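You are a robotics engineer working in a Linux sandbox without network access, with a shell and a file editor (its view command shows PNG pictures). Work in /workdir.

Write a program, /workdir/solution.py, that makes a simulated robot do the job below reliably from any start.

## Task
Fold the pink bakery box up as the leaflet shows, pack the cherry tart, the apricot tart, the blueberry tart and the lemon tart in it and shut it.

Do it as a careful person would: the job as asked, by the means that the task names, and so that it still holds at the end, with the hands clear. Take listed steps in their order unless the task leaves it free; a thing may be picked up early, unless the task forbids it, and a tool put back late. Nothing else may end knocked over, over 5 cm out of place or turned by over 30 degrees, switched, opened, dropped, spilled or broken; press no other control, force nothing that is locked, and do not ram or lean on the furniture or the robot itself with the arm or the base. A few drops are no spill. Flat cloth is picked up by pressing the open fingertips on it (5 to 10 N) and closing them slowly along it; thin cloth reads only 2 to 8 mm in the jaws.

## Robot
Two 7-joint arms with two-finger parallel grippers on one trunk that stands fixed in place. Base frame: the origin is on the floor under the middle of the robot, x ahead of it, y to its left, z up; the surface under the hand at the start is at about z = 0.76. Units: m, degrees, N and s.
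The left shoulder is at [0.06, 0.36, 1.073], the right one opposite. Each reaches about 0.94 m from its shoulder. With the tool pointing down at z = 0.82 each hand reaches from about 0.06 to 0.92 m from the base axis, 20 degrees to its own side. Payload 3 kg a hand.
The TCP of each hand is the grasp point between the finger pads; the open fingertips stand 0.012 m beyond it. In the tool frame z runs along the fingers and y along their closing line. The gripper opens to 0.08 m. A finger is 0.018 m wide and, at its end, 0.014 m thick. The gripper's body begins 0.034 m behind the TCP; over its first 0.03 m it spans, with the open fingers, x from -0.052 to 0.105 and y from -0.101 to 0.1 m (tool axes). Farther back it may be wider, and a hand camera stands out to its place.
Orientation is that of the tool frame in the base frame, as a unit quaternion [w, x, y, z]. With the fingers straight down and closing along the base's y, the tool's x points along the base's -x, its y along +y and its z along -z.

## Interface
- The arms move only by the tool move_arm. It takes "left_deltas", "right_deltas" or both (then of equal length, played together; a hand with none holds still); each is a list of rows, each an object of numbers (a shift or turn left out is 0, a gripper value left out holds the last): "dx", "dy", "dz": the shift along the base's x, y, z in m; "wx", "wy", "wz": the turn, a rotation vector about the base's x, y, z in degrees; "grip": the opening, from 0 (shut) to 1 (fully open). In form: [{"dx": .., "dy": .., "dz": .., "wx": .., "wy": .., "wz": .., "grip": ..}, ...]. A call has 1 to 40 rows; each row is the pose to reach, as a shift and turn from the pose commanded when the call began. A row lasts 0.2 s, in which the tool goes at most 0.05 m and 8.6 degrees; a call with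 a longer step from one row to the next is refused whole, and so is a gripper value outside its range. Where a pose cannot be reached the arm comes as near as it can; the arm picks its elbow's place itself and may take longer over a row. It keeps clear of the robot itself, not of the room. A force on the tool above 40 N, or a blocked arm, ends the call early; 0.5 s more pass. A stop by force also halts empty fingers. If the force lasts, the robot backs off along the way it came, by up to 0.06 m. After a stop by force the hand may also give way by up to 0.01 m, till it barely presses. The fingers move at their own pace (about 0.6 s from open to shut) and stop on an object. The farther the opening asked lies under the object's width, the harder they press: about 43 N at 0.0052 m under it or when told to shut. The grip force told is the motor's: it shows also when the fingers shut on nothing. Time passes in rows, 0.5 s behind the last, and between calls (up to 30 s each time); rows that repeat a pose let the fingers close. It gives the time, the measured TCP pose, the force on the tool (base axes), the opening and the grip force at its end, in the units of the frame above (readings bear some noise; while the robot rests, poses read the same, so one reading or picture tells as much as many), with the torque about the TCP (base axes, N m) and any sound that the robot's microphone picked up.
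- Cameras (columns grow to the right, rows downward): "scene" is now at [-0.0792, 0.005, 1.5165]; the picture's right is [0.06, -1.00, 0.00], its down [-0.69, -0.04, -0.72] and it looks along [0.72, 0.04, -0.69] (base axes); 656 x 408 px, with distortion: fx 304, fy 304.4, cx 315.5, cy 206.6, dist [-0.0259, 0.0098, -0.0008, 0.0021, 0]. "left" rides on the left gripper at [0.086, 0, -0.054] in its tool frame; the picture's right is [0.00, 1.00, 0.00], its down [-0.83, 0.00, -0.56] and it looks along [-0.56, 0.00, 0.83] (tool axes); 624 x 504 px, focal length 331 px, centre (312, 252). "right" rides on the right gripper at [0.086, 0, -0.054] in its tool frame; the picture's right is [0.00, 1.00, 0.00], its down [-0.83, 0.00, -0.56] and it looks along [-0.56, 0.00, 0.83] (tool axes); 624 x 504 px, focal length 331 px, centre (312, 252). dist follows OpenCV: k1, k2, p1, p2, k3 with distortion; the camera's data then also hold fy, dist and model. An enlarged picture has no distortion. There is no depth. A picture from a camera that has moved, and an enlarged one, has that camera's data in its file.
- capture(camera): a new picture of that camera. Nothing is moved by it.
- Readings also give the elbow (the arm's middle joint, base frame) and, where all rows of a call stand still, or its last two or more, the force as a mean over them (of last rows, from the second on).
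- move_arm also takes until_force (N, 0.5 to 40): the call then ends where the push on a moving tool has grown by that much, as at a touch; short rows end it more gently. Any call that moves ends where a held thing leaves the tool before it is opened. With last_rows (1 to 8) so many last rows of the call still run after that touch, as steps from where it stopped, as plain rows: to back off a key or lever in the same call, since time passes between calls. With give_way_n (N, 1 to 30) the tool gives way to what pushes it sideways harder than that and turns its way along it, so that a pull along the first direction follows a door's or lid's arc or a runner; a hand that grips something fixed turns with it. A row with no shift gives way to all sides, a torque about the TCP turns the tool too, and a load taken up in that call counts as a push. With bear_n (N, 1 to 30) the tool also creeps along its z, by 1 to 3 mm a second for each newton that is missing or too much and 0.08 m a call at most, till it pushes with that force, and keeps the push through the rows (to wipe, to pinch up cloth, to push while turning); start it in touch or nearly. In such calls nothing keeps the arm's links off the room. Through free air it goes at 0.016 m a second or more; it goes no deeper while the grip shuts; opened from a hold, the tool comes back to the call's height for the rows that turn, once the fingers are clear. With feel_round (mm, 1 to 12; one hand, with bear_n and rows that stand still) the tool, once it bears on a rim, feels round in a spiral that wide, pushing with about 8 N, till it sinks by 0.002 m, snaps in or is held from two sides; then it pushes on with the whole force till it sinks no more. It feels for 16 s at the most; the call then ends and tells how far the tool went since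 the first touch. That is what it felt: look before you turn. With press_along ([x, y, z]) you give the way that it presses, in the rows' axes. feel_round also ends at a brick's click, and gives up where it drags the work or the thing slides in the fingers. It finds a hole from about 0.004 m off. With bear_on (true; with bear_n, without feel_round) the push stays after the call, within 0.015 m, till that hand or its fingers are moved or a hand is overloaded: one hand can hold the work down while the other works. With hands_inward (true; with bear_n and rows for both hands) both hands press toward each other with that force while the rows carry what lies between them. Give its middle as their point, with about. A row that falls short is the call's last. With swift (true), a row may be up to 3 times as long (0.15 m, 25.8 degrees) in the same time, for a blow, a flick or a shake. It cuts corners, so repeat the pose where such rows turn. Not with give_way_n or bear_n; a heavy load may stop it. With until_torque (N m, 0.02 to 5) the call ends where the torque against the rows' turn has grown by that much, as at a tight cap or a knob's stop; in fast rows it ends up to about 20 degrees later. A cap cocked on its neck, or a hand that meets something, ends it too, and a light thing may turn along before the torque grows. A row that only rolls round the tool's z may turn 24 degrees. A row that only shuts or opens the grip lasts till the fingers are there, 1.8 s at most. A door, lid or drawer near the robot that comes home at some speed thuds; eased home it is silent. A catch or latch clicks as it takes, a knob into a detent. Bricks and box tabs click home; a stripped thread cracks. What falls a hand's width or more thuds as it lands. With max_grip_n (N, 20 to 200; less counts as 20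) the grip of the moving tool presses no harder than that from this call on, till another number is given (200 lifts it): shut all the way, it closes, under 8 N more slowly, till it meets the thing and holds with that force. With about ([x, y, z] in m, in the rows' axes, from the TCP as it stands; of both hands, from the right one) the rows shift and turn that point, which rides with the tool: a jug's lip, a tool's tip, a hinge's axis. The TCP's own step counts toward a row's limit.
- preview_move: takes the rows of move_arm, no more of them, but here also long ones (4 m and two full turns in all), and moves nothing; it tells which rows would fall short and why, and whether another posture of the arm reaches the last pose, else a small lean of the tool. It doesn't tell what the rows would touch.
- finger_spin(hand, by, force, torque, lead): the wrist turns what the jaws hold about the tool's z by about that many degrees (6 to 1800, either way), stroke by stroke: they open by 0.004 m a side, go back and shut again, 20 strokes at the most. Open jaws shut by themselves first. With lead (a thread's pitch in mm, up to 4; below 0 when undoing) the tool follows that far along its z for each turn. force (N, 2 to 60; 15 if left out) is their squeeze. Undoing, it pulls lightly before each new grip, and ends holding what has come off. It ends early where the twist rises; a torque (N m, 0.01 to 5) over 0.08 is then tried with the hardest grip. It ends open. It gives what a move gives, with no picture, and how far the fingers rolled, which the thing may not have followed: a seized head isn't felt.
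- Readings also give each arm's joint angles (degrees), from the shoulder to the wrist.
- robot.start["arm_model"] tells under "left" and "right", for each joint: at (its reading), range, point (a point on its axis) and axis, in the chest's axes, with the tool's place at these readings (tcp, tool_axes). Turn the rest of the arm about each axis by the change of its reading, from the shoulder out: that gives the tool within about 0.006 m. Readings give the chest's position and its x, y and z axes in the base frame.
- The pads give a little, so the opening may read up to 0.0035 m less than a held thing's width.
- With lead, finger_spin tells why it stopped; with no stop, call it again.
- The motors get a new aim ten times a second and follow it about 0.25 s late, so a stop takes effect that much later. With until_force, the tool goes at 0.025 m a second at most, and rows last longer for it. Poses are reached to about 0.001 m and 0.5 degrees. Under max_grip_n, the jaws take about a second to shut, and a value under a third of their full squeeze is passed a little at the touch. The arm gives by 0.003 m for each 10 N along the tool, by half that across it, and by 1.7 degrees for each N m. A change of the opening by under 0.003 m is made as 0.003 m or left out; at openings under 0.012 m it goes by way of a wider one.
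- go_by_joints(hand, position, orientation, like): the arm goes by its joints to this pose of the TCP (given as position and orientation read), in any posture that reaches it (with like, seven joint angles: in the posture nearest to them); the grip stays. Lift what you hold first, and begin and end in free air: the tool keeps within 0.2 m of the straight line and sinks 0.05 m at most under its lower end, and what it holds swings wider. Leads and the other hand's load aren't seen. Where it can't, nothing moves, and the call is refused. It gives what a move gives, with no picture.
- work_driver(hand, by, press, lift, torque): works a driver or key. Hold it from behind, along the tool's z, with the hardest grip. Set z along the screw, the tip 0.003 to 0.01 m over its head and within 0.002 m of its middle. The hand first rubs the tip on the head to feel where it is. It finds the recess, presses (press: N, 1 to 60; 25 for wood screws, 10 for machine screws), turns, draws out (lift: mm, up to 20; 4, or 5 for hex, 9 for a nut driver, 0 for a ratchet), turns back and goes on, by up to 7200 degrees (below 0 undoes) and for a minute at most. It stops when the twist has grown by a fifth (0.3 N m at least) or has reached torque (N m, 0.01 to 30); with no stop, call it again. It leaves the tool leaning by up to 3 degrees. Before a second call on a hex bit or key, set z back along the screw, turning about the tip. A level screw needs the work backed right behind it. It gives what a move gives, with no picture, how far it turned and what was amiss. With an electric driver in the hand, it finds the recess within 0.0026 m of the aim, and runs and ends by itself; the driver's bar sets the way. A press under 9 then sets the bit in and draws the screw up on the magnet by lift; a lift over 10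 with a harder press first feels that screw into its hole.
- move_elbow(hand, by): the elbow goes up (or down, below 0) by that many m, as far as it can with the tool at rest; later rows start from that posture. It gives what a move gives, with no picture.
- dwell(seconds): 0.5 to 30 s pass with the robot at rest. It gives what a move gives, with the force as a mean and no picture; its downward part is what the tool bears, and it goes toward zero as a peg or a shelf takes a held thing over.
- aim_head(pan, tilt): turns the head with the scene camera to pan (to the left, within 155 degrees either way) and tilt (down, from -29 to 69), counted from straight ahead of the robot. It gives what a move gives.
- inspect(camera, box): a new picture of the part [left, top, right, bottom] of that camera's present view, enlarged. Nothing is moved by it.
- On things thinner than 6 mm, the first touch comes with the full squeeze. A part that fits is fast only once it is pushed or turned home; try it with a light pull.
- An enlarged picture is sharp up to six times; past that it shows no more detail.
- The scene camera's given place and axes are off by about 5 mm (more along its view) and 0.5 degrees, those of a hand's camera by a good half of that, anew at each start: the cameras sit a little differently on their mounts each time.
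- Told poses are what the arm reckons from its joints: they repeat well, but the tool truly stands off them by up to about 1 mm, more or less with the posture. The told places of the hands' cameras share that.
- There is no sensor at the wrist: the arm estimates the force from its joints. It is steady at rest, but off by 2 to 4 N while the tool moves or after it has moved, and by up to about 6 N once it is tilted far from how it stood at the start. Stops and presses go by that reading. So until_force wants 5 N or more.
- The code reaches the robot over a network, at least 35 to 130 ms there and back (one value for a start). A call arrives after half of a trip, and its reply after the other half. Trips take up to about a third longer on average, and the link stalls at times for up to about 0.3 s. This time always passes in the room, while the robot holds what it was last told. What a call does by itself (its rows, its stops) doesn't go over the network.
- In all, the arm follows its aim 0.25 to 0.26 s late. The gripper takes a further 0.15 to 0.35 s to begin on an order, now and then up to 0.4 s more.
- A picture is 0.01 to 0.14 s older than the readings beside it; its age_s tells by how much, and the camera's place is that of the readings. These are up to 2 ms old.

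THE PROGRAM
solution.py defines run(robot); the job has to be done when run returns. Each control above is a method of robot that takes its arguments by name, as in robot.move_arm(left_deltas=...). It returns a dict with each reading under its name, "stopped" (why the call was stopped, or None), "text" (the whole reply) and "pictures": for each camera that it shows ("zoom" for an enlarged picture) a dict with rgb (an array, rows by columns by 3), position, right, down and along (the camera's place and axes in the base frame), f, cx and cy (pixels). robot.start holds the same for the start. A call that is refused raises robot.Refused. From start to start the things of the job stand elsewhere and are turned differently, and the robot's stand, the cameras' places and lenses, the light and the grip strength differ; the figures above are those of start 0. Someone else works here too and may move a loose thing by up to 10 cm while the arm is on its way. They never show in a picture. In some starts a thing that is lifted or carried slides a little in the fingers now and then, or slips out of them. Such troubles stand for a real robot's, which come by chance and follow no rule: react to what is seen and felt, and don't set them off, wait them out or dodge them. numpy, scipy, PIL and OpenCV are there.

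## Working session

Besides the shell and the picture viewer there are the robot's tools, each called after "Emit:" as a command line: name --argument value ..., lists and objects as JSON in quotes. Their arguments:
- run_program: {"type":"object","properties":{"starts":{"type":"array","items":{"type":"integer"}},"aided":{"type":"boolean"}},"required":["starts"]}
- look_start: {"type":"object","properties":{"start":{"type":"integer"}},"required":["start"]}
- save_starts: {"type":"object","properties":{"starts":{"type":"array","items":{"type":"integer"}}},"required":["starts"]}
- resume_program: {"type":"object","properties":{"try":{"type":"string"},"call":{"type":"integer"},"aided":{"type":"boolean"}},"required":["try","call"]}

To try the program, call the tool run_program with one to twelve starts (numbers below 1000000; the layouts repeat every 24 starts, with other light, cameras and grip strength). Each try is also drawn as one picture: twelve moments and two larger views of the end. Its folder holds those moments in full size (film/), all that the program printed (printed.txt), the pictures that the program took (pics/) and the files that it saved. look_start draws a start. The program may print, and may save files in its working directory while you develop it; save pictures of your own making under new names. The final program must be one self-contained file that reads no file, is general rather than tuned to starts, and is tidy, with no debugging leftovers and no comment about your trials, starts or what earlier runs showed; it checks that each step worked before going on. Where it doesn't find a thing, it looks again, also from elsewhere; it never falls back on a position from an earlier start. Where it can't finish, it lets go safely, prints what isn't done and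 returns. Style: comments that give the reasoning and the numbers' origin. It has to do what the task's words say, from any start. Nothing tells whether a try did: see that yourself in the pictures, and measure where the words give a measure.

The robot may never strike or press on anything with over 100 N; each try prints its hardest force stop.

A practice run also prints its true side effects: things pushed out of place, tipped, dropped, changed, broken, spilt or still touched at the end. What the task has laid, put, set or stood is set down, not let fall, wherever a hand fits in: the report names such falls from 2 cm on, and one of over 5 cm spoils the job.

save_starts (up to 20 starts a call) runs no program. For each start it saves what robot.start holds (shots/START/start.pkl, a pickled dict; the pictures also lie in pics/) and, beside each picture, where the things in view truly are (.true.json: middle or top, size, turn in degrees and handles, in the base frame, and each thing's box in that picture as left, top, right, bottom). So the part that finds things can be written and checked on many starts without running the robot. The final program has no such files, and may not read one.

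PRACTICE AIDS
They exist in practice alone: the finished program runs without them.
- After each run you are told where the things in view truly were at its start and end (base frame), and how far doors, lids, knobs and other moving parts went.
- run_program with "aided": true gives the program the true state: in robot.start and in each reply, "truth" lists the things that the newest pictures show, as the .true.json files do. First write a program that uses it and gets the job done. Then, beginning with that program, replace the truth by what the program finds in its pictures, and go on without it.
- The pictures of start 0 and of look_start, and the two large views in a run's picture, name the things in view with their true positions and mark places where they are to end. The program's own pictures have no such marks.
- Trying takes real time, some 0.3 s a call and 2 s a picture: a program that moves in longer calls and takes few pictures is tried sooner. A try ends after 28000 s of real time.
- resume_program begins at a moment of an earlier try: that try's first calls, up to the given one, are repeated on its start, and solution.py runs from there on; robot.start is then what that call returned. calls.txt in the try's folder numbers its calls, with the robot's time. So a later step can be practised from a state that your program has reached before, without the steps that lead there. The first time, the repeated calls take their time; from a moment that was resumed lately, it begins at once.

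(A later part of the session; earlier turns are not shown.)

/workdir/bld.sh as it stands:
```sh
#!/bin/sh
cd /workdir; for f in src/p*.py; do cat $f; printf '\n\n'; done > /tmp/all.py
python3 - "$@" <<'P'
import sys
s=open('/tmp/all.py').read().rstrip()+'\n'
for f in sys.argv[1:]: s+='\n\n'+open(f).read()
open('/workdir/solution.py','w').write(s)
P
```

```bash
cd /workdir; cat src/p4_fold.py
```

```text
def tool(box, yaw, lean=0.0):
    """A hand's orientation at the box. At yaw 90 or -90 it closes along u, with its camera
    toward the front or the lid; with lean above 0 its fingers point toward the front."""
    return box.axes @ turn(-X * lean) @ upright(yaw)


def tip_ways(lean):
    """For a hand with this lean, in (v, height): along the fingers, and square to them upward."""
    return np.array([-sin(lean), -cos(lean)]), np.sign(lean) * np.array([-cos(lean), sin(lean)])


class Flat:
    """A panel that lies on the table and is folded by the back of an upright finger."""

    def __init__(self, box, u, v, out, length, axes):
        self.crease, self.out, self.length, self.axes = box.at(u, v), box.axes @ out, length, axes

    def outside(self, gap=0.0):
        """The pose with the fingertip on the table, 8 mm off the panel's edge."""
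        return self.crease + self.out * (self.length + 0.008 + FINGER + gap / 2) + Z * (TIP + TABLE - LEVEL), self.axes

    def pushing(self, angle, first, depth):
        """The pose that keeps the panel at angle. Up to 90 degrees its edge rests against the
        finger, depth above the tip at the first angle and 9 mm at the last; then the tip's
        corner bears on its back."""
        along = cos(angle) * self.out + sin(angle) * Z
        back = sin(angle) * self.out - cos(angle) * Z
        if angle <= 90:
            tip = self.length * along - Z * np.interp(angle, [first, 90], [depth, 0.009])
        else:
            tip = (self.length - 0.009) * along
        return self.crease + tip + CARD / 2 * back + FINGER * self.out + TIP * Z, self.axes


class Fold(Watch):
    """The steps of the leaflet. The box lies with its lid to the left, so that the left hand
    can pin it there while the right one folds."""

    def pin_pose(self, spot, axes):
        lean = np.degrees(np.arccos(-axes[2, 2]))
        # A leaning fingertip touches with its edge, 9 mm off its middle.
        return spot + Z * (CARD / 2 + TIP * cos(lean) + 0.009 * sin(lean)) - axes[:, 2] * [TIP, TIP, 0], axes

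    def touch_down(self, hand, place, axes, opening):
        """Lowers a hand till it touches what should be at place."""
        self.travel(hand, place + Z * 0.06, axes, opening)
        self.arms.enter(hand, place + Z * 0.008, axes)
        if not self.arms.feel(hand, -Z * 0.015):
            raise Snag("the %s hand found no card to press on" % hand)

    def pin(self, hand, spot, axes, opening=FULL):
        """Pins flat card under both fingertips. 25 N hold against a crease and stay well under the
        robot's 40 N stop."""
        self.touch_down(hand, *self.pin_pose(spot, axes), opening)
        self.arms.bear(hand, 25)

    def pinch(self, hand, place, axes, opening, aside=np.zeros(3), thickness=CARD, **options):
        """Takes upright card between the jaws, coming down from aside where it may lean that way."""
        self.travel(hand, place + aside + Z * 0.05, axes, opening)
        self.arms.enter(hand, place + aside, axes)
        self.arms.move(hand, [(place + aside * part, axes, opening * part) for part in (0.75, 0.5, 0.25, 0, 0)],
                       **options)
        if not 0.4 * thickness < self.arms.opening(hand) < 2 * thickness:
            raise Snag("the %s hand did not get hold of the card" % hand)

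    def let_go(self, hand):
        """Frees a hand from whatever it pins or holds."""
        if self.arms.aim[hand][0][2] < self.roof() - 0.01:
            self.arms.release(hand, max(0.032, self.arms.opening(hand)))
            self.clear(hand)

    def touch_edge(self, hand, panel, gap=0.0, height=-0.004):
        """Lowers a fingertip outside a panel to height (for flat card, till it bears on the table) and
        brings it up to the edge. Gives how far that lies from where it was seen."""
        arms = self.arms
        start, _ = panel.outside(gap)
        arms.fly(hand, [(start + Z * (max(0, height) + above), panel.axes, gap) for above in (0.03, 0.016, 0.007)])
        arms.move(hand, [(start + Z * height, panel.axes)], step=0.0015, until_force=6)
        arms.feel(hand, -panel.out * 0.016)
        # Rubbing on the table can pass for the touch, so the finger pushes on till it gets no farther.
        for _ in range(4):
            before = arms.pose(hand)[0]
            arms.move(hand, [arms.aim[hand]] * 4, bear_n=10, press_along=list(-panel.out))
            off = (arms.pose(hand)[0] - start) @ panel.out + 0.008
            if off < -0.012:
                break
            if (before - arms.pose(hand)[0]) @ panel.out < 0.0025:
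                return off
        raise Snag("the panel's edge was not felt")

    def pry(self, hand, panel, rises, gap=0.0):
        """Gets a panel off the table: the finger presses on its edge with 10 N and takes it up by
        friction. The edge creeps down the finger meanwhile, so it is done in two strokes."""
        arms = self.arms
        self.travel(hand, panel.outside(gap)[0] + Z * 0.05, panel.axes, gap)
        felt = panel.crease + panel.out * (self.touch_edge(hand, panel, gap) + gap / 2)
        arms.shift(hand, Z * rises[0], step=0.001, bear_n=10, press_along=list(-panel.out))
        arms.shift(hand, panel.out * 0.012, step=0.006)
        arms.aim[hand] = arms.pose(hand)
        self.touch_edge(hand, panel, gap, height=0.001)
        arms.shift(hand, Z * (rises[1] - 0.001), step=0.001, bear_n=10, press_along=list(-panel.out))
        panel.crease = felt
        tip = arms.pose(hand)[0] - TIP * Z - felt
        angle = np.degrees(np.arccos(np.clip((tip @ panel.out - FINGER + 0.0005) / panel.length, -1, 1)))
        if not 20 < angle < 66:
            raise Snag("the panel slid off the finger")
        depth = panel.length * sin(angle) - 0.001 - tip[2]
        arms.move(hand, [panel.pushing(to, angle, depth) for to in np.linspace(angle + 4, 70, 5)])
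        place = arms.aim[hand][0]
        arms.fly(hand, [(place + panel.out * 0.02 + Z * 0.005, panel.axes), (place + panel.out * 0.025 + Z * 0.05, panel.axes)])

    def crease(self, hand, panel, top, seconds, back):
        """Bends a lifted panel to top and waits, since the card's set grows for some seconds."""
        def at(angle):
            return panel.pushing(angle, 30, 0.012)

        start = at(30)[0] + panel.out * 0.012
        self.travel(hand, start + Z * 0.06, panel.axes, 0.0)
        self.arms.enter(hand, start, panel.axes)
        self.arms.move(hand, [*map(at, range(30, top, 8)), *[at(top)] * (2 + 5 * seconds)])
        self.arms.move(hand, [*map(at, range(top, back, -12)), at(back)])
        self.arms.fly(hand, [at(min(back, 65)), (at(min(back, 65))[0] + panel.out * 0.01 + Z * 0.05, panel.axes)])

    # Placing the box

    def margins(self, box, shifts, left=(), right=(), supported=(), clear=()):
        """For each shift of the box, the least margin by which the poses left and right are in reach,
        the points in supported over the table, and the card and the points in clear off the tray."""
        margins = [self.arms.slack(hand, place + shifts, axes) + 0.004
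                   for hand, poses in zip(HANDS, (left, right)) for place, axes, *_ in poses]
        supported = [*supported, box.at(0, 0) - 0.045 * X, box.at(0, BALANCE) - 0.05 * X]
        margins += [point[0] + shifts[:, 0] - self.edge for point in supported]
        margins += [self.tray_gap(point + shifts) for point in (*clear, *np.vstack(box.outlines()), *box.rim()[0][::6])]
        return np.minimum(np.min(margins, 0), 0.02)

    def better_place(self, needs, yaws):
        """Where the box should go, at one of these yaws (the first for choice), for the needs of the
        next step. None if it will do where it is."""
        shifts = np.pad(np.mgrid[-0.2:0.2:81j, -0.3:0.45:151j].reshape(2, -1).T, ((0, 0), (0, 1)))
        options = []
        for yaw in yaws:
            box = self.box.but({"yaw": yaw})
            margins = self.margins(box, shifts, **needs(box))
            merits = margins - 0.02 * np.linalg.norm(shifts, axis=1) - 0.0008 * abs(yaw - yaws[0])
            merits -= 0.15 * np.maximum(0, -0.35 - box["y"] - shifts[:, 1])   # things stand at the table's right end
            options.append((merits.max(), margins[merits.argmax()], box.shifted(shifts[merits.argmax()])))
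        _, margin, box = max(options, key=lambda option: option[0])
        here = self.margins(self.box, np.zeros((1, 3)), **needs(self.box))[0]
        return None if abs(wrap(self.box["yaw"] - box["yaw"])) < 7 and here > min(0.003, margin - 0.004) else box

    def route(self, *stops):
        """Places of the box on its way through stops (centre of mass, turn from now on), each shifted
        to the right as far as it takes to pass the tray."""
        def gap(box):
            return self.tray_gap(box.rim()[0]).min()

        corners = np.array([[*middle[:2], angle] for middle, angle in [(self.box.at(0, BALANCE), 0), *stops]])
        boxes = []
        for a, b in zip(corners, corners[1:]):
            for x, y, angle in np.linspace(a, b, int(np.linalg.norm((b - a) / [0.015, 0.015, 6])) + 2)[1:]:
                box = self.box.but({"yaw": self.box["yaw"] + angle})
                boxes.append(box.shifted([x, y] - box.at(0, BALANCE)[:2]))
        least = min(0.012, gap(self.box), gap(boxes[-1])) - 0.001
        for box in boxes:
            while gap(box) < least:
                box = box.shifted(-0.003 * Y)
            yield box

    def drag(self, goal):
        """Moves the flat blank under a fingertip, which it follows by about 92 %, without turning."""
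        self.touch_down("right", *self.pin_pose(self.box.at(0, 0.02), upright(0)), 0.0)
        self.arms.shift("right", -Z * 0.004)
        place, axes = self.arms.aim["right"]
        self.arms.move("right", [(place + (box.at(0, 0) - self.box.at(0, 0)) / 0.92, axes)
                                 for box in self.route((goal.at(0, BALANCE), 0))], step=0.01)
        self.box = goal

    def station(self, yaw, needs):
        """Brings the box to about that yaw, at a place that suits the next step."""
        for _ in range(5):
            goal = self.better_place(needs, [yaw, yaw + 5, yaw + 10])
            if goal is None:
                return
            self.carry(goal)
            self.look(v=0.05)
        raise Snag("the box did not come to its place")

    def carry(self, goal):
        """Slides the box toward goal by a wall, turning it as far as the wrist allows. It turns about
        its centre of mass, and the lid sweeps over the table."""
        arms, box = self.arms, self.box
        wanted = wrap(goal["yaw"], -90) - wrap(box["yaw"], -90)
        if box["inner"] > 160:
            spot, yaws, thickness = (0, -0.073, 0.038), (0, 180), 0.01
        else:
            spot, yaws, thickness = (-SIDE * np.sign(cos(box["yaw"])), 0.03, 0.038), (-90, 90), CARD
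        low, high = arms.yaw_range("right", box.at(0, 0))
        yaws = sorted((wrap(box["yaw"] + yaw, (low + high) / 2) for yaw in yaws), key=abs)
        by, yaw = max(((np.clip(wanted, low - yaw, high - yaw), yaw) for yaw in yaws if low < yaw < high),
                      key=lambda choice: abs(choice[0]))
        stops = [(goal.at(0, BALANCE), by)]
        if abs(wanted) > 40:
            # Both ends of the blank reach 0.27 m from there; the leaflet stands 0.37 m from the edge.
            pivot = np.array([self.edge + 0.075, box.at(0, BALANCE)[1], LEVEL])
            while self.tray_gap(pivot) < 0.285:
                pivot[1] -= 0.005
            stops = [(pivot, 0), (pivot, by)] + stops * bool(by == wanted)
        way = [(there.at(*spot) + Z * 0.0005, upright(yaw + there["yaw"] - box["yaw"])) for there in self.route(*stops)]
        self.pinch("right", box.at(*spot), upright(yaw), 0.05, thickness=thickness, max_grip_n=25)
        try:
            arms.move("right", way, step=0.02, loaded=True)
        finally:
            now, axes = arms.pose("right")
            turned = box.but({"yaw": wrap(box["yaw"] + arms.lean_and_yaw("right", now, axes)[3] - yaw)})
            self.box = turned.shifted(now - turned.at(*spot))
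        self.let_go("right")

    # The sides

    def base_pin(self, box):
        return box.at(0.008, 0.05), turn(Z * 20) @ tool(box, -90, 28)

    def end_pin(self, box):
        """On the panel beyond the base's left end, shifted so as to stay over the table."""
        return box.at(np.clip(0.0013 * box["yaw"], -0.03, 0.03), 0.17), tool(box, -90, 18)

    def side_panel(self, box, s, v):
        return Flat(box, s * SIDE, v, s * X, 0.051, tool(box, 90))

    def sides(self, below):
        """The sides that stand at less than below, with their names and where they are in facing()."""
        flip = 1 if abs(self.box["yaw"]) < 90 else -1
        return [(("side", s * flip), s) for s in (RIGHT, LEFT) if self.box["side", s * flip] < below]

    def side_needs(self, box):
        box = box.facing()
        end, axes = self.end_pin(box)
        return dict(left=[self.pin_pose(*self.base_pin(box)), self.pin_pose(end, axes)],
                    right=[self.side_panel(box, RIGHT, v).outside() for v in (-0.055, 0.03)],
                    supported=[end - 0.048 * X])

    def lift_sides(self):
        for _ in range(4):
            self.look()
            goal = self.better_place(self.side_needs, [self.box["yaw"]])
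            if goal is None:
                break
            self.drag(goal)
        # Pinned any farther from the crease, the base comes up instead of the side.
        self.pin("left", *self.base_pin(self.box.facing()))
        self.confirm()
        for name, s in self.sides(22):
            self.pry("right", self.side_panel(self.box.facing(), s, -0.055), (0.022, 0.030))
            self.box[name] = 33.0
            self.look(name)
        self.let_go("left")

    def crease_sides(self):
        self.pin("left", *self.end_pin(self.box.facing()))
        self.confirm()
        for name, s in self.sides(83)[::-1]:
            self.crease("right", self.side_panel(self.box.facing(), s, 0.03), 162, 10, 88)
            # The ears are bent back a little where they meet the table.
            self.box.update({name: 88.0, ("ear", name[1], FRONT): -18.0, ("ear", name[1], BACK): -18.0})
            self.look(name)
        self.let_go("left")

    # The ears

    def wall_pose(self, box):
        return box.at(-SIDE, 0.044, 0.036), tool(box, -90, 30)

    def tray_needs(self, box):
        """For the ears and the front. The near wall will be pressed down, so it has to be over the table."""
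        return dict(left=[self.wall_pose(box)], supported=[box.at(-SIDE, 0.044), box.at(-0.04, 0.285)],
                    right=[(box.at(SIDE + 0.012, 0.12, 0.036), tool(box, -90))])

    def fold_ears(self):
        self.station(0, self.tray_needs)
        self.look()
        self.pin("left", self.box.at(0.01, 0.285), tool(self.box, -90, 16))
        self.confirm()
        # An ear that is short of square reaches over the end wall's panel and keeps it from rising.
        for ear in (("ear", RIGHT, FRONT), ("ear", LEFT, FRONT), ("ear", LEFT, BACK), ("ear", RIGHT, BACK)):
            if self.box[ear] < 77:
                self.fold_ear(ear, 155 if ear[2] == FRONT else 160)
                self.box[ear] = 86.0
                self.look(ear)
        self.let_go("left")

    def fold_ear(self, ear, top):
        """Pinches an ear from above, swings it round its upright crease to top and waits there."""
        box, (_, s, e) = self.box, ear

        def at(angle):
            swing = turn(Z * s * e * angle)
            return box.at(s * SIDE, e * EAR, 0.036) + swing @ box.axes @ Y * e * 0.047, swing @ tool(box, -90 * s * e)

        first = box[ear] if box[ear] > 20 else 0
        if first:
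            self.pinch("right", *at(first), 0.04)
        else:
            self.pinch("right", *at(0), 0.064, aside=box.axes @ X * s * 0.012)
        self.arms.move("right", [*map(at, np.linspace(first, top, 21)), *[at(top)] * 30, *map(at, np.linspace(top, 89, 10))])
        self.let_go("right")

    # The front wall

    def fold_front(self):
        self.station(0, self.tray_needs)
        self.look()
        self.pinch("left", *self.wall_pose(self.box), 0.064, aside=self.box.axes @ X * -0.012)
        self.arms.bear("left", 15)
        self.confirm()
        if self.box["front"] + self.box["inner"] < 12:
            self.pry_front()
            self.box["inner"] = 20.0
            self.look("front")
        try:
            if self.box["front"] > 22 and self.box["inner"] > 55:
                self.regain_front()
            else:
                self.stand_front()
            self.tuck_front()
            self.latch_front()
        finally:
            # Should the wall spring out again, it needs room and will come to rest about like this.
            self.box.update(front=50.0, inner=100.0)
            self.arms.release("right", FULL)
        self.box.update(front=89.0, inner=180.0)
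        self.let_go("right")
        self.look("front")
        self.let_go("left")

    def pry_front(self):
        """Lifts the inner wall's edge by 51 mm in one go. The finger leans over with the card, which
        keeps the push from buckling the chain of panels."""
        arms, box = self.arms, self.box
        panel = Flat(box, 0, -END - WALL, -Y, 0.056, tool(box, 0))
        self.travel("right", panel.outside()[0] + Z * 0.05, panel.axes, 0.0)
        self.touch_edge("right", panel)

        def at(height):
            lean = turn(np.cross(panel.out, Z) * 25 * height / 0.051)
            inward = 0.075 - np.sqrt(0.075 ** 2 - height ** 2)
            return Z * height - panel.out * inward + lean @ (panel.out * FINGER + Z * TIP), lean @ panel.axes

        for low in (0.0, 0.017, 0.034):
            origin = arms.aim["right"][0] - at(low)[0]
            arms.move("right", [(origin + place, axes) for place, axes in map(at, low + np.linspace(0, 0.017, 13)[1:])],
                      bear_n=11, press_along=list(-panel.out))
        arms.shift("right", panel.out * 0.03, step=0.008)
        arms.fly("right", [(arms.pose("right")[0] + Z * 0.01, panel.axes)])

    def astride(self, tip, gap, lean=0.0):
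        """Jaws across the front wall, with the pad's corner of the outer fingertip at tip = (v, height)."""
        along, inward = np.array([[-sin(lean), -cos(lean)], [cos(lean), -sin(lean)]])
        return self.box.at(0, *(tip + inward * gap / 2 - along * TIP)), tool(self.box, 0, lean), gap

    def stand_front(self):
        """The inner finger stands the front wall up by the inner wall's edge, then tips that over. The edge
        is taken up by friction until the inner wall is 42 degrees steep; from there it can be pushed."""
        def at(front, inner):
            slope = front + inner
            along = np.array([-cos(slope), sin(slope)])
            tip = WALL * np.array([-cos(front), sin(front)]) + CARD / 2 * np.array([-sin(slope), -cos(slope)])
            tip += 0.056 * along - [0, 0.014] if slope < 90 else 0.042 * along
            gap = np.interp(slope, [150, 180], [0.036, 0.05])
            return self.astride((tip[0] - END - FINGER - gap, max(tip[1], 0)), gap)

        front, inner = max(0.0, self.box["front"] - 2), self.box["inner"]
        place, axes, gap = at(front, inner)
        panel = Flat(self.box, 0, 0, -Y, (self.box.at(0, 0) - place) @ self.box.axes @ Y - gap / 2 - FINGER, axes)
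        self.travel("right", place + panel.out * 0.008 + Z * 0.06, axes, gap)
        off = np.zeros(3)
        if front + inner < 35:
            self.touch_edge("right", panel, gap)
            off = self.arms.pose("right")[0] - place
        else:
            self.arms.enter("right", place + panel.out * 0.012, axes)
        steep = max(inner, 42)
        way = [*(at(front, angle) for angle in np.arange(inner + 2, steep, 2)),
               *(at(angle, steep) for angle in np.arange(front, 90, 3)),
               *(at(90, angle) for angle in np.linspace(steep, 90, 11))]
        self.arms.move("right", [(place + off * max(0, 1 - k / 25), *rest) for k, (place, *rest) in enumerate(way)])
        # The outer finger comes down wide of the wall's top.
        self.arms.move("right", [self.tucking(angle) for angle in range(0, 21, 4)])

    def regain_front(self):
        """For a wall that has been rolled and has sprung out again. The outer finger of a leaning hand stands
        it up; then the hand rights itself, which brings the inner finger down on the inner wall."""
        def under(front):
            return np.array([-END - 0.038 * cos(front) - 0.002 * sin(front), 0.038 * sin(front) - 0.002 * cos(front)])

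        along, up = tip_ways(-40)
        tip = under(self.box["front"]) - up * 0.012
        self.travel("right", *self.astride(tip - along * 0.07, FULL, -40))
        self.arms.enter("right", *self.astride(tip, FULL, -40)[:2])
        self.arms.move("right", [self.astride(under(front), FULL, -40) for front in np.linspace(self.box["front"], 90, 12)])
        self.arms.move("right", [self.astride(under(90), gap, -40) for gap in np.linspace(FULL, 0.052, 8)])
        self.arms.move("right", [self.astride(under(90), 0.044 - 0.0002 * lean, lean) for lean in range(-36, 1, 4)])

    def tucking(self, angle):
        """The inner fingertip on the inner wall, that far below level, and the outer one beside the front wall."""
        arm = np.interp(angle, [0, 60], [0.030, 0.038])
        inner = -0.0697 + arm * cos(angle) + CARD / 2 * sin(angle)
        outer = np.interp(angle, [20, 40], [-0.092, -0.0785])
        return self.astride((outer, WALL - arm * sin(angle) + CARD / 2 * cos(angle)), inner - outer)

    def tuck_front(self):
        """Pushes the inner wall down inside. The jaws lag behind the arm, so they get time to catch up."""
        for angles in (range(24, 41, 4), range(44, 61, 4)):
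            self.arms.move("right", [*map(self.tucking, angles)])

    def latch_front(self):
        """Squeezes the double wall shut and presses its tabs into their slots."""
        arms = self.arms

        def clamping(lean, gap, depth=0.037):
            """The outer finger lies on the wall's upper edge and reaches depth below it."""
            return self.astride([-0.0785, 0.052] + depth * np.array([-sin(lean), -cos(lean)]), gap, lean)

        # The tabs are 2 mm too long to pass over the base. A leaning hand pushes them low down, where the
        # leverage is best, and as it rights itself its inner pad drags them up.
        arms.move("right", [clamping(4, 0.03, 0.032), clamping(8, 0.031, 0.033), clamping(12, 0.031, 0.034),
                            clamping(12, 0.028)])
        for lean in (12, 12, 8, 4, 0):
            gap = min(0.018, arms.opening("right") - 0.001)
            arms.move("right", [(*clamping(lean, gap)[:2], 0.0)] * 2, max_grip_n=35)
        # Closed up, the two walls and the ears between them measure 10 mm.
        if not 0.007 < arms.opening("right") < 0.0115:
            raise Snag("the inner wall did not close up")
        # Under a light grip the outer pad slips while the inner one takes its wall down into the slots.
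        # Then the jaws ease, under less force so that the hand does not drop, and the palm presses the tabs home.
        clicks = arms.clicks
        for _ in range(2):
            for force, opening, rows in ((25, 0.0, 8), (10, 0.0, 3), (10, 0.013, 8), (25, 0.013, 6)):
                arms.pressing["right"] = force
                arms.move("right", [(*arms.aim["right"], opening)] * rows,
                          bear_n=force, press_along=[0, 0, -1], max_grip_n=20)
            if arms.clicks >= clicks + 2:
                break

    # The lid's wings and flap

    def flap_panel(self, box, u=0.0):
        return Flat(box, u, END + WALL + LID, Y, 0.042, tool(box, 0))

    def wing_panel(self, box, s):
        return Flat(box, s * WING, 0.192, s * X, 0.043, tool(box, 90))

    def lid_needs(self, box):
        """For the wings and the flap. The left hand's camera and outer finger come down near the tray."""
        return dict(left=[self.flap_panel(box, -0.02).pushing(125, 30, 0.012)],
                    right=[self.wing_panel(box, RIGHT).outside()], supported=[box.at(-0.04, 0.258)],
                    clear=[box.at(0.02, 0.38), box.at(-0.02, 0.38)])

    def fold_wings(self):
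        self.station(0, self.lid_needs)
        self.look(v=0.05)
        self.pin("left", self.box.at(0, 0.258), tool(self.box, -90, 30), 0.048)
        self.confirm(v=0.05)
        for s in (RIGHT, LEFT):
            if self.box["wing", s] < 87:
                panel = self.wing_panel(self.box, s)
                if self.box["wing", s] < 25:
                    self.pry("right", panel, (0.019, 0.026))
                self.crease("right", panel, 165, 5, 75)
                self.box["wing", s] = 93.0
                self.look(("wing", s), v=0.05)
        self.let_go("left")

    def side_grip(self, hand, s):
        """Holds the box down by a side wall, leaning away from the lid."""
        self.pinch(hand, self.box.at(s * SIDE, -0.038, 0.042), tool(self.box, 90, -30), 0.032)
        self.arms.bear(hand, 24)

    def fold_flap(self):
        """The flap is left at 70 degrees, so that it will press on the front wall and keep the lid shut."""
        if self.box["flap"] < 25:
            self.look(hand="left", v=0.36)
            # Any wider, the fingers would bend the near wing back.
            self.pin("right", self.box.at(0.02, 0.16), tool(self.box, 90, -6), 0.032)
            self.confirm(hand="left", v=0.36)
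            self.pry("left", self.flap_panel(self.box, -0.04), (0.019, 0.026), gap=0.04)
            self.box["flap"] = 33.0
            self.let_go("right")
        self.side_grip("right", RIGHT)
        self.confirm("flap", hand="left", v=0.25)
        self.crease("left", self.flap_panel(self.box, -0.02), 125, 5, 60)
        self.box["flap"] = 70.0
        self.let_go("right")
        self.look("flap", hand="left", v=0.25)
```

```bash
cd /workdir; cat src/p2_eyes.py
```

```text
# The blank, measured in pictures of it. u runs across it and v from its front to its lid,
# both from the middle of the base.
TABLE = 0.76
CARD = 0.003
LEVEL = TABLE + 0.0013        # the creases lie in the middle of the card
SIDE, END = 0.0915, 0.0765    # the base's creases
EAR = 0.0733                  # the ears' creases
WALL = 0.0512                 # height of a wall
LID = 0.1431                  # from the lid's crease to the flap's
WING = 0.087                  # the wings' creases
BALANCE = 0.055               # v of the blank's centre of mass
LEFT, RIGHT, FRONT, BACK = -1, 1, -1, 1


def both_halves(half):
    return half + [(-u, v) for u, v in reversed(half)]


def panel_table():
    """Name -> (parent, a point of its crease, the way out from the crease, outline)."""
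    top, lid = -END - WALL, END + WALL
    inner = [(0.0885, -0.1345), (0.0858, -0.1836), (0.067, -0.1836), (0.065, -0.1863),
             (0.034, -0.1863), (0.032, -0.1836)]
    panels = {
        "base": (None, (0, 0), (0, 1), both_halves([(SIDE, -END), (SIDE, END)])),
        "front": ("base", (0, -END), (0, -1), both_halves([(0.0925, -END), (0.0925, top)])),
        "top": ("front", (0, top), (0, -1), both_halves([(0.0925, top), (0.0925, -0.1345)])),
        "inner": ("top", (0, -0.1345), (0, -1), both_halves(inner)),
        "back": ("base", (0, END), (0, 1), both_halves([(0.091, END), (0.091, lid)])),
        "lid": ("back", (0, lid), (0, 1), both_halves([(WING, lid), (WING, lid + LID)])),
        "flap": ("lid", (0, lid + LID), (0, 1), both_halves([(0.082, lid + LID), (0.0704, 0.313)])),
    }
    wing = [(0.007, 0), (0.008, 0.008), (0.0125, 0.017), (0.022, 0.025), (0.034, 0.033),
            (0.052, 0.043), (0.12, 0.043), (0.1355, 0)]
    ear = [(0.0945, EAR), (0.0945, 0.1326), (0.130, 0.1326), (0.1405, 0.113), (0.1405, EAR)]
    for s in (LEFT, RIGHT):
        side = [(SIDE, -0.075), (SIDE + 0.051, -0.075), (SIDE + 0.051, 0.075), (SIDE, 0.075)]
        panels["side", s] = ("base", (s * SIDE, 0), (s, 0), [(s * u, v) for u, v in side])
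        panels["wing", s] = ("lid", (s * WING, 0), (s, 0), [(s * (WING + u), lid + v) for v, u in wing])
        for e in (FRONT, BACK):
            panels["ear", s, e] = (("side", s), (0, e * EAR), (0, e), [(s * u, e * v) for u, v in ear])
    return {name: (parent, np.append(crease, 0.0), np.append(out, 0.0), np.pad(outline, ((0, 0), (0, 1))))
            for name, (parent, crease, out, outline) in panels.items()}


PANELS = panel_table()


def rim_points():
    """Points every 6 mm along all outlines: their panels' numbers, places and directions, and whether
    they lie on a cut edge rather than on a crease between two panels."""
    outlines = [outline for *_, outline in PANELS.values()]
    found = []
    for number, outline in enumerate(outlines):
        for a, b in zip(outline, np.roll(outline, -1, 0)):
            length = np.linalg.norm(b - a)
            count = max(1, int(length / 0.006))
            for point in a + (b - a) * (np.arange(count)[:, None] + 0.5) / count:
                gaps = [cv2.pointPolygonTest(np.float32(other[:, :2]), tuple(point[:2]), True) for other in outlines]
                found.append((number, point, (b - a) / length, sorted(gaps)[-2] < -0.0003))
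    return map(np.array, zip(*found))


RIM_PANEL, RIM, RIM_WAY, RIM_CUT = rim_points()


class Box(dict):
    """Where the box is ("x", "y", "yaw") and how far each panel is folded. The creases on either side
    of the narrow "top" cannot be told apart, so "inner" is their sum."""

    def but(self, changes):
        return Box({**self, **changes})

    def shifted(self, by):
        return self.but({"x": self["x"] + by[0], "y": self["y"] + by[1]})

    def facing(self):
        """The box as it lies, or end for end if its lid is to the right. Its base is alike either way."""
        return self.but({"yaw": wrap(2 * self["yaw"]) / 2})

    @property
    def axes(self):
        return turn(Z * self["yaw"])

    def at(self, u, v, height=0.0):
        return np.array([self["x"], self["y"], LEVEL]) + self.axes @ [u, v, height]

    def frames(self):
        """For each panel the turn and shift that take it from the flat blank to where it is."""
        frames = {"base": (self.axes, self.at(0, 0))}
        for name, (parent, crease, out, _) in PANELS.items():
            if parent:
                axes, origin = frames[parent]
                fold = turn(np.cross(out, Z) * (self["inner"] / 2 if name in ("top", "inner") else self[name]))
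                frames[name] = axes @ fold, origin + axes @ (crease - fold @ crease)
        return frames

    def outlines(self):
        return [PANELS[name][3] @ axes.T + origin for name, (axes, origin) in self.frames().items()]

    def rim(self):
        """The rim points, their directions and their panels' normals."""
        axes, origins = (np.array(part)[RIM_PANEL] for part in zip(*self.frames().values()))
        return np.einsum("nij,nj->ni", axes, RIM) + origins, np.einsum("nij,nj->ni", axes, RIM_WAY), axes[:, :, 2]


def sample(image, pixels, border=0.0):
    return cv2.remap(image, pixels.astype(np.float32), None, cv2.INTER_LINEAR, borderValue=border)


class Picture:
    """A hand camera's picture with its pinkness (1 card, 0 anything else) and what the robot hides."""

    def __init__(self, shot, mount, robot_parts):
        self.rgb, self.mount, self.f = shot["rgb"], mount, shot["f"]
        self.place = np.array(shot["position"])
        self.axes = np.array([shot["right"], shot["down"], shot["along"]])
        self.centre = np.array([shot["cx"], shot["cy"]])
        # Logarithms make light and shade drop out and a colour cast a mere offset.
        self.log = np.log(self.rgb.astype(np.float32) + 10)
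        self.open = 1 - self.cover([cv2.convexHull(self.project(part).astype(np.float32))[:, 0]
                                    for part in robot_parts]).astype(np.float32)
        pink = cv2.GaussianBlur(self.log @ np.float32([1, -2, 1]), (0, 0), 0.7)
        levels = np.array([-0.12, 0.35])   # table and card under white light
        seen = pink[self.open > 0][::7]
        for _ in range(4):
            groups = seen[seen < levels.mean()], seen[seen >= levels.mean()]
            levels = [np.median(group) if len(group) > 300 else level for group, level in zip(groups, levels)]
            levels = np.array([levels[0], max(levels[1], levels[0] + 0.25)])
        self.pink = np.clip((pink - levels[0]) / (levels[1] - levels[0]), 0, 1).astype(np.float32)

    def project(self, points, mount=None):
        """Pixels of points. The mount is how far the camera is shifted and turned from its data."""
        mount = self.mount if mount is None else mount
        local = ((points - self.place) @ self.axes.T - mount[:3]) @ turn(mount[3:])
        return self.centre + self.f * local[..., :2] / np.maximum(local[..., 2:], 0.01)

    def cover(self, polygons):
        mask = np.zeros(self.rgb.shape[:2], np.uint8)
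        for polygon in polygons:
            cv2.fillPoly(mask, [np.round(polygon * 16).astype(np.int32)], 1, shift=4)
        return mask

    def shadow(self, box):
        return self.cover(map(self.project, box.outlines()))

    def plan(self, image, middle, half, step):
        """An image as seen from straight above at the height of middle: rows along x, columns along y."""
        offsets = np.arange(-round(half / step), round(half / step) + 1) * step
        points = middle + offsets[:, None, None] * X + offsets[None, :, None] * Y
        return sample(image, self.project(points)), points

    def agreement(self, box):
        """How much more pink than not there is where the box would be, in pixels."""
        return float(((2 * self.pink - 1) * self.open)[self.shadow(box) > 0].sum())

    def bears_out(self, box):
        """Whether no shift of the box would agree clearly better. This also works from close by,
        where too little of the contour shows for a fit."""
        shifts = [far * turn(Z * way) @ X for far in (0.02, 0.05, 0.09) for way in range(0, 360, 45)]
        return max(self.agreement(box.shifted(by)) for by in shifts) < self.agreement(box) + 2000

    def ear_line(self, box, ear):
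        """From 0 to 1: how clearly an ear's upper edge shows, as a line of bare core against the pink."""
        axes, origin = box.frames()[ear]
        pixels = self.project(np.linspace(*PANELS[ear][3][3:], 12) @ axes.T + origin)[None]
        return float(((1 - sample(self.pink, pixels)) * sample(self.open, pixels)).mean())

    def edges(self, box, reach):
        """Looks up to reach pixels across the box's contour for the step from card to no card.
        Gives the rim points that found it, their outward directions, the pixels where they belong,
        and how many had a clear view."""
        points, ways, normals = box.rim()
        pixels = self.project(points)
        way = self.project(points + 1e-3 * ways) - pixels
        out = way[:, ::-1] * [1, -1] / np.linalg.norm(way, axis=1, keepdims=True)
        shadow = self.shadow(box).astype(np.float32)
        probe = sample(shadow, pixels[:, None] + np.array([-6, -3, -2, 2, 3, 6])[:, None] * out[:, None])
        ahead, behind = probe[:, 3:].mean(1), probe[:, :3].mean(1)
        out[ahead > behind] *= -1
        # A crease is pink all round, but at a cut edge the pink ends with the face that the camera sees.
        normals *= np.sign(((self.place - points) * normals).sum(1, keepdims=True))
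        bulge = ((self.project(points + CARD / 2 * normals) - pixels) * out).sum(1)
        bulge = np.where(RIM_CUT, bulge, abs(bulge))
        offsets = np.arange(-reach - 3, reach + 3.1, 0.5)
        lines = pixels[:, None] + (bulge[:, None] + offsets)[..., None] * out[:, None]
        clear = (abs(ahead - behind) > 0.9) & (sample(self.open, lines).min(1) > 0.99)
        pink = sample(self.pink, lines)
        steps = np.lib.stride_tricks.sliding_window_view(pink, 13, 1) @ np.sign(np.arange(6, -7, -1)) / 6
        best = np.argmax(steps - 0.2 * abs(offsets[6:-6]) / reach, 1)
        rows = np.arange(len(best))
        found = np.flatnonzero(clear & (steps[rows, best] > 0.5))
        window = pink[rows[:, None], best[:, None] + np.arange(13)][found]
        inside, outside = window[:, :2].mean(1), window[:, -2:].mean(1)
        filled = (window.mean(1) - outside) / np.maximum(inside - outside, 0.3)
        exact = offsets[6:-6][best[found]] + (filled - 0.5) * 6.5
        return found, out[found], pixels[found] + exact[:, None] * out[found], clear.sum()


def search(picture, box, middle, turns):
    """Slides and turns the box's contour over the pink of a picture, in steps of 4 mm."""
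    step, half = 0.004, 0.36
    vote = np.where(picture.pink > 0.5, 1, -0.4).astype(np.float32) * picture.open
    field, points = picture.plan(vote, middle, half + 0.24, step)
    # The walls are drawn where this camera would see them on the table.
    eye = picture.place
    flat = [eye + (outline - eye) * (eye[2] - LEVEL) / (eye[2] - outline[:, 2:]) - box.at(0, 0)
            for outline in box.outlines()]
    best = (-np.inf,)
    for by in turns:
        shape = np.zeros((2 * round(half / step) + 1,) * 2, np.uint8)
        for outline in flat:
            cells = ((outline @ turn(Z * by).T)[:, 1::-1] + half) / step
            cv2.fillPoly(shape, [np.round(cells * 16).astype(np.int32)], 1, shift=4)
        template = 2.0 * shape - cv2.dilate(shape, np.ones((9, 9), np.uint8))
        scores = cv2.matchTemplate(field, template.astype(np.float32), cv2.TM_CCORR)
        row, column = np.unravel_index(scores.argmax(), scores.shape)
        x, y, _ = points[row + len(shape) // 2, column + len(shape) // 2]
        best = max(best, (scores.max(), x, y, wrap(box["yaw"] + by)))
    return box.but(dict(zip(("x", "y", "yaw"), best[1:])))


def fit(pictures, box, leeway, mounts=(), reaches=(12, 8, 5, 3, 3)):
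    """Draws the box's contour onto the pink's by robust least squares. leeway tells which of the
    box's numbers may change, and by how much. The given camera mounts are corrected as well.
    Returns the box and the share of its contour that lies within 1.5 pixels of an edge."""
    mount_leeway = [0.003] * 3 + [0.3] * 3    # as the cameras' data state
    scale = np.array([*leeway.values()] + mount_leeway * len(mounts))
    start = np.concatenate([[box[name] for name in leeway], *mounts])

    def settle(change):
        values = start + change * scale
        for k, mount in enumerate(mounts):
            mount[:] = values[len(leeway) + 6 * k:][:6]
        return box.but(dict(zip(leeway, values)))

    def misses(change, edges):
        points = settle(change).rim()[0]
        return np.concatenate([((picture.project(points[found]) - goal) * out).sum(1)
                               for picture, (found, out, goal, _) in zip(pictures, edges)])

    change = np.zeros(len(scale))
    for reach in reaches:
        edges = [picture.edges(settle(change), reach) for picture in pictures]
        miss = misses(change, edges)
        slope = np.array([(misses(change + 0.01 * unit, edges) - miss) / 0.01 for unit in np.eye(len(scale))])
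        step = np.zeros(len(scale))
        for _ in range(5):
            # Neighbouring points err alike, so each counts as if it were good to 2 pixels only.
            weighted = slope * 0.25 / (1 + ((miss + step @ slope) / (reach / 4)) ** 2)
            step = -np.linalg.solve(weighted @ slope.T + np.eye(len(scale)), weighted @ miss + change)
        change += step
    support = (abs(misses(change, edges)) < 1.5).sum() / max(100, sum(edge[3] for edge in edges))
    return settle(change), support


# Colours as log(red / green) and log(green / blue), measured in pictures. Tarts in packing order.
TARTS = {"cherry": (1.3, 0.1), "apricot": (0.7, 1.5), "blueberry": (0.4, -0.3), "lemon": (0.25, 1.65)}
OTHER_COLOURS = [(0.38, 0.6), (0.5, 0.05), (0.15, 0.2)]   # pastry, card, table and tin
TART_TOP = TABLE + 0.0225     # of a filling, on the tray or in the box


def find_tarts(picture, middle):
    """The middles of the fillings (discs of 20 mm radius in a pastry rim) that a picture shows."""
    step = 0.0015
    chroma, points = picture.plan(-np.diff(picture.log), middle * [1, 1, 0] + Z * TART_TOP, 0.4, step)
    seen = sample(picture.open, picture.project(points)) > 0.99
    colours = np.float32([*TARTS.values(), *OTHER_COLOURS])
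    kind = np.array([((chroma - colour) ** 2) @ np.float32([2, 1]) for colour in colours]).argmin(0)
    radius = np.hypot(*np.mgrid[-18:19, -18:19]) * step

    def share(mask, low, high):
        ring = ((radius >= low) & (radius < high)).astype(np.float32)
        return cv2.filter2D(mask.astype(np.float32), -1, ring / ring.sum(), borderType=cv2.BORDER_CONSTANT)

    crust = np.minimum(2 * share(chroma[..., 1] > 0.25, 0.021, 0.025), 1) * (share(seen, 0, 0.023) > 0.99)
    found = {}
    for number, name in enumerate(TARTS):
        filling = (kind == number) & seen
        score = (share(filling, 0, 0.018) - share(filling, 0.023, 0.027)) * crust
        if score.max() > 0.6:
            near = np.linalg.norm(points - points.reshape(-1, 3)[score.argmax()], axis=2) < 0.024
            found[name] = points[near & filling].mean(0)
    return found


def find_table_edge(pictures):
    """The x of the table's near edge: the sharpest change of colour that runs all along y."""
    steps = []
    for picture in pictures:
        middle = np.array([0.6, picture.place[1], TABLE])
        colour, points = picture.plan(picture.log, middle, 0.25, 0.002)
        usable = picture.plan(picture.open * (picture.pink < 0.5), middle, 0.25, 0.002)[0] > 0.99
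        change = colour[:-4] - colour[4:]
        change[~(usable[:-4] & usable[4:])] = np.nan
        steps.append(change)
    steps = np.concatenate(steps, 1)
    sharpness = [np.linalg.norm(np.nanmedian(row, 0)) if np.isfinite(row).sum() > 150 else 0 for row in steps]
    return points[2 + np.argmax(np.convolve(sharpness, np.ones(3), "same")), 0, 0]
```

```bash
cd /workdir; ls runs/065_start20 | head -20; grep -n -i -B14 -A8 "slipped" runs/065_start20/log.txt | cut -c1-220 | head -80; echo ------; grep -n -i -B14 -A8 "not gripped" runs/065_start9/log.txt | cut -c1-220 | head -60
```

```text
calls.txt
film
film.png
log.txt
pics
printed.txt
solution.py
states.txt
trace.txt
v0002.pkl
v0004.pkl
v0006.pkl
v0008.pkl
v0011.pkl
v0014.pkl
v0016.pkl
v0019.pkl
v0027.pkl
v0035.pkl
v0041.pkl
44-== fold the flap call 267 t 586
45- look 271 (0.667 -0.354 0.3) s0.80 err 2.4 3.6 0.3 tilt 0 
46- look 279 (0.668 -0.355 0.5) s0.83 err 2.2 2.3 0.5 tilt 0 llw=101/96
47-  edge -2.2 285
48-  edge -3.1 291
49- look 302 (0.671 -0.357 0.9) s0.77 err 3.3 1.0 -0.1 tilt 0 *flap=32
50- look 312 (0.672 -0.357 0.8) s0.80 err 2.8 1.7 -0.2 tilt 0 *flap=69
51-== raise the back wall call 312 t 674
52- look 328 (0.718 -0.004 -179.3) s0.70 err 4.3 -0.6 0.7 tilt 0 ls=92/89
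53- look 334 (0.722 -0.002 -179.0) s0.85 err 2.8 -0.7 0.0 tilt 0 
54- look 343 (0.723 -0.001 -178.3) s0.83 err 2.1 -0.6 0.7 tilt 0 *back=12/16 lid=4
55- look 355 (0.725 0.001 -178.4) s0.78 err 4.2 2.4 0.6 tilt 0 *back=32 lid=15/6
56-== pack the cherry tart call 355 t 779
57-  >> 363 l grip<pick<pack<_a ['stopped in row 2 (left hand): the held thing left the tool; the commanded pose is now the measured one']
58:Trying to pack the cherry tart: the tart has slipped out of the fingers.
59- look 374 (0.726 0.001 -178.5) s0.75 err 5.4 2.5 0.5 tilt 0 back=32/41 lid=15/6 ls=94/89
60-  >> 382 l grip<pick<pack<_a ['stopped in row 2 (left hand): the held thing left the tool; the commanded pose is now the measured one']
61-== pack the apricot tart call 392 t 850
62-  >> 399 l grip<pick<pack<_a ['stopped in row 2 (left hand): the held thing left the tool; the commanded pose is now the measured one']
63-== pack the blueberry tart call 409 t 878
64-  >> 416 l grip<pick<pack<_a ['stopped in row 2 (left hand): the held thing left the tool; the commanded pose is now the measured one']
65-== pack the lemon tart call 426 t 906
66-== shut the lid call 443 t 932
------
45-  edge -1.3 277
46-  edge -2.8 283
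47- look 294 (0.671 -0.360 0.7) s0.79 err 1.3 0.8 -0.3 tilt 0 *flap=32
48- look 304 (0.672 -0.362 0.9) s0.81 err -0.3 0.4 -0.1 tilt 0 *flap=70
49-== raise the back wall call 304 t 656
50- look 316 (0.697 -0.046 179.7) s0.79 err -0.8 0.7 -0.3 tilt 0 
51- look 322 (0.697 -0.046 179.9) s0.86 err 0.2 0.6 -0.1 tilt 0 
52- look 331 (0.698 -0.046 180.1) s0.90 err -0.6 1.3 0.1 tilt 0 *back=16/17 lid=2
53- look 343 (0.698 -0.044 180.0) s0.87 err -0.5 3.1 0.0 tilt 0 *back=41 lid=6/6
54-== pack the cherry tart call 343 t 760
55-  >> 351 l grip<pick<pack<_a ['stopped in row 2 (left hand): the held thing left the tool; the commanded pose is now the measured one']
56-== pack the apricot tart call 361 t 795
57-  >> 368 l grip<pick<pack<_a ['stopped in row 2 (left hand): the held thing left the tool; the commanded pose is now the measured one']
58-== pack the blueberry tart call 378 t 822
59:Trying to pack the blueberry tart: the blueberry tart was not gripped.
60- look 398 (0.698 -0.045 180.1) s0.90 err -0.8 2.4 0.1 tilt 0 
61-== pack the lemon tart call 416 t 884
62-  >> 423 l grip<pick<pack<_a ['stopped in row 2 (left hand): the held thing left the tool; the commanded pose is now the measured one']
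63-== shut the lid call 433 t 911
64- look 436 (0.698 -0.045 180.0) s0.89 err -0.9 2.2 0.0 tilt 0 *back=39/42 lid=9/6
65- look 442 (0.699 -0.046 179.9) s0.91 err -0.2 1.5 -0.1 tilt 0 
66- look 468 (0.699 -0.042 179.7) s0.97 err 0.0 2.1 -0.3 tilt 0 *back=86/88 lid=92/92
67-END t 974.5 calls 469
```

```bash
cd /workdir; cat dv.py | head -80; cat /tmp/tr.py
```

```text
"""dv.py [stop-prefix|-] [run-dir stage-prefix]: builds the dev solution"""
import sys,pickle,subprocess,re
a=sys.argv[1:]+['-']; state=None
names=["find the blank and the tarts","lift the sides","stand the sides up","fold the ears in","roll the front wall in","fold the wings","fold the flap","raise the back wall"]+["pack the %s tart"%n for n in("cherry","apricot","blueberry","lemon")]+["shut the lid"]
stop=next((n for n in names if a[0] in n),None) if a[0]!='-' else None
if len(a)>3:
    state=[s for s in map(eval,open(f'runs/{a[1]}/states.txt')) if a[2] in s['what']][0]; print('resume',a[1],'call',state['n'])
arm={h:{'point':pickle.load(open('shots/0/start.pkl','rb'))['arm_model'][h]['point']} for h in('left','right')}
open('/tmp/dev.py','w').write(f"STOP={stop!r}; STATE={state!r}; SKIP={state and state['what']!r}; N0={state['n'] if state else 0}; ARM={arm!r}\n"+open('ex/dev.py').read())
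subprocess.run(['./bld.sh','/tmp/dev.py'])
import sys,glob,pickle
last={}
for f in sorted(glob.glob(f'/workdir/runs/{sys.argv[1]}/v*.pkl')):
    d=pickle.load(open(f,'rb'))
    for k,v in d['truth'].items():
        if k in sys.argv[2:] and 'centre' in v:
            now=(v['centre'],v.get('yaw'))
            if k not in last or max(abs(a-b) for a,b in zip(now[0],last[k][0]))>.002 or abs(now[1]-last[k][1])>2: print(d['n'],k,now); last[k]=now
```

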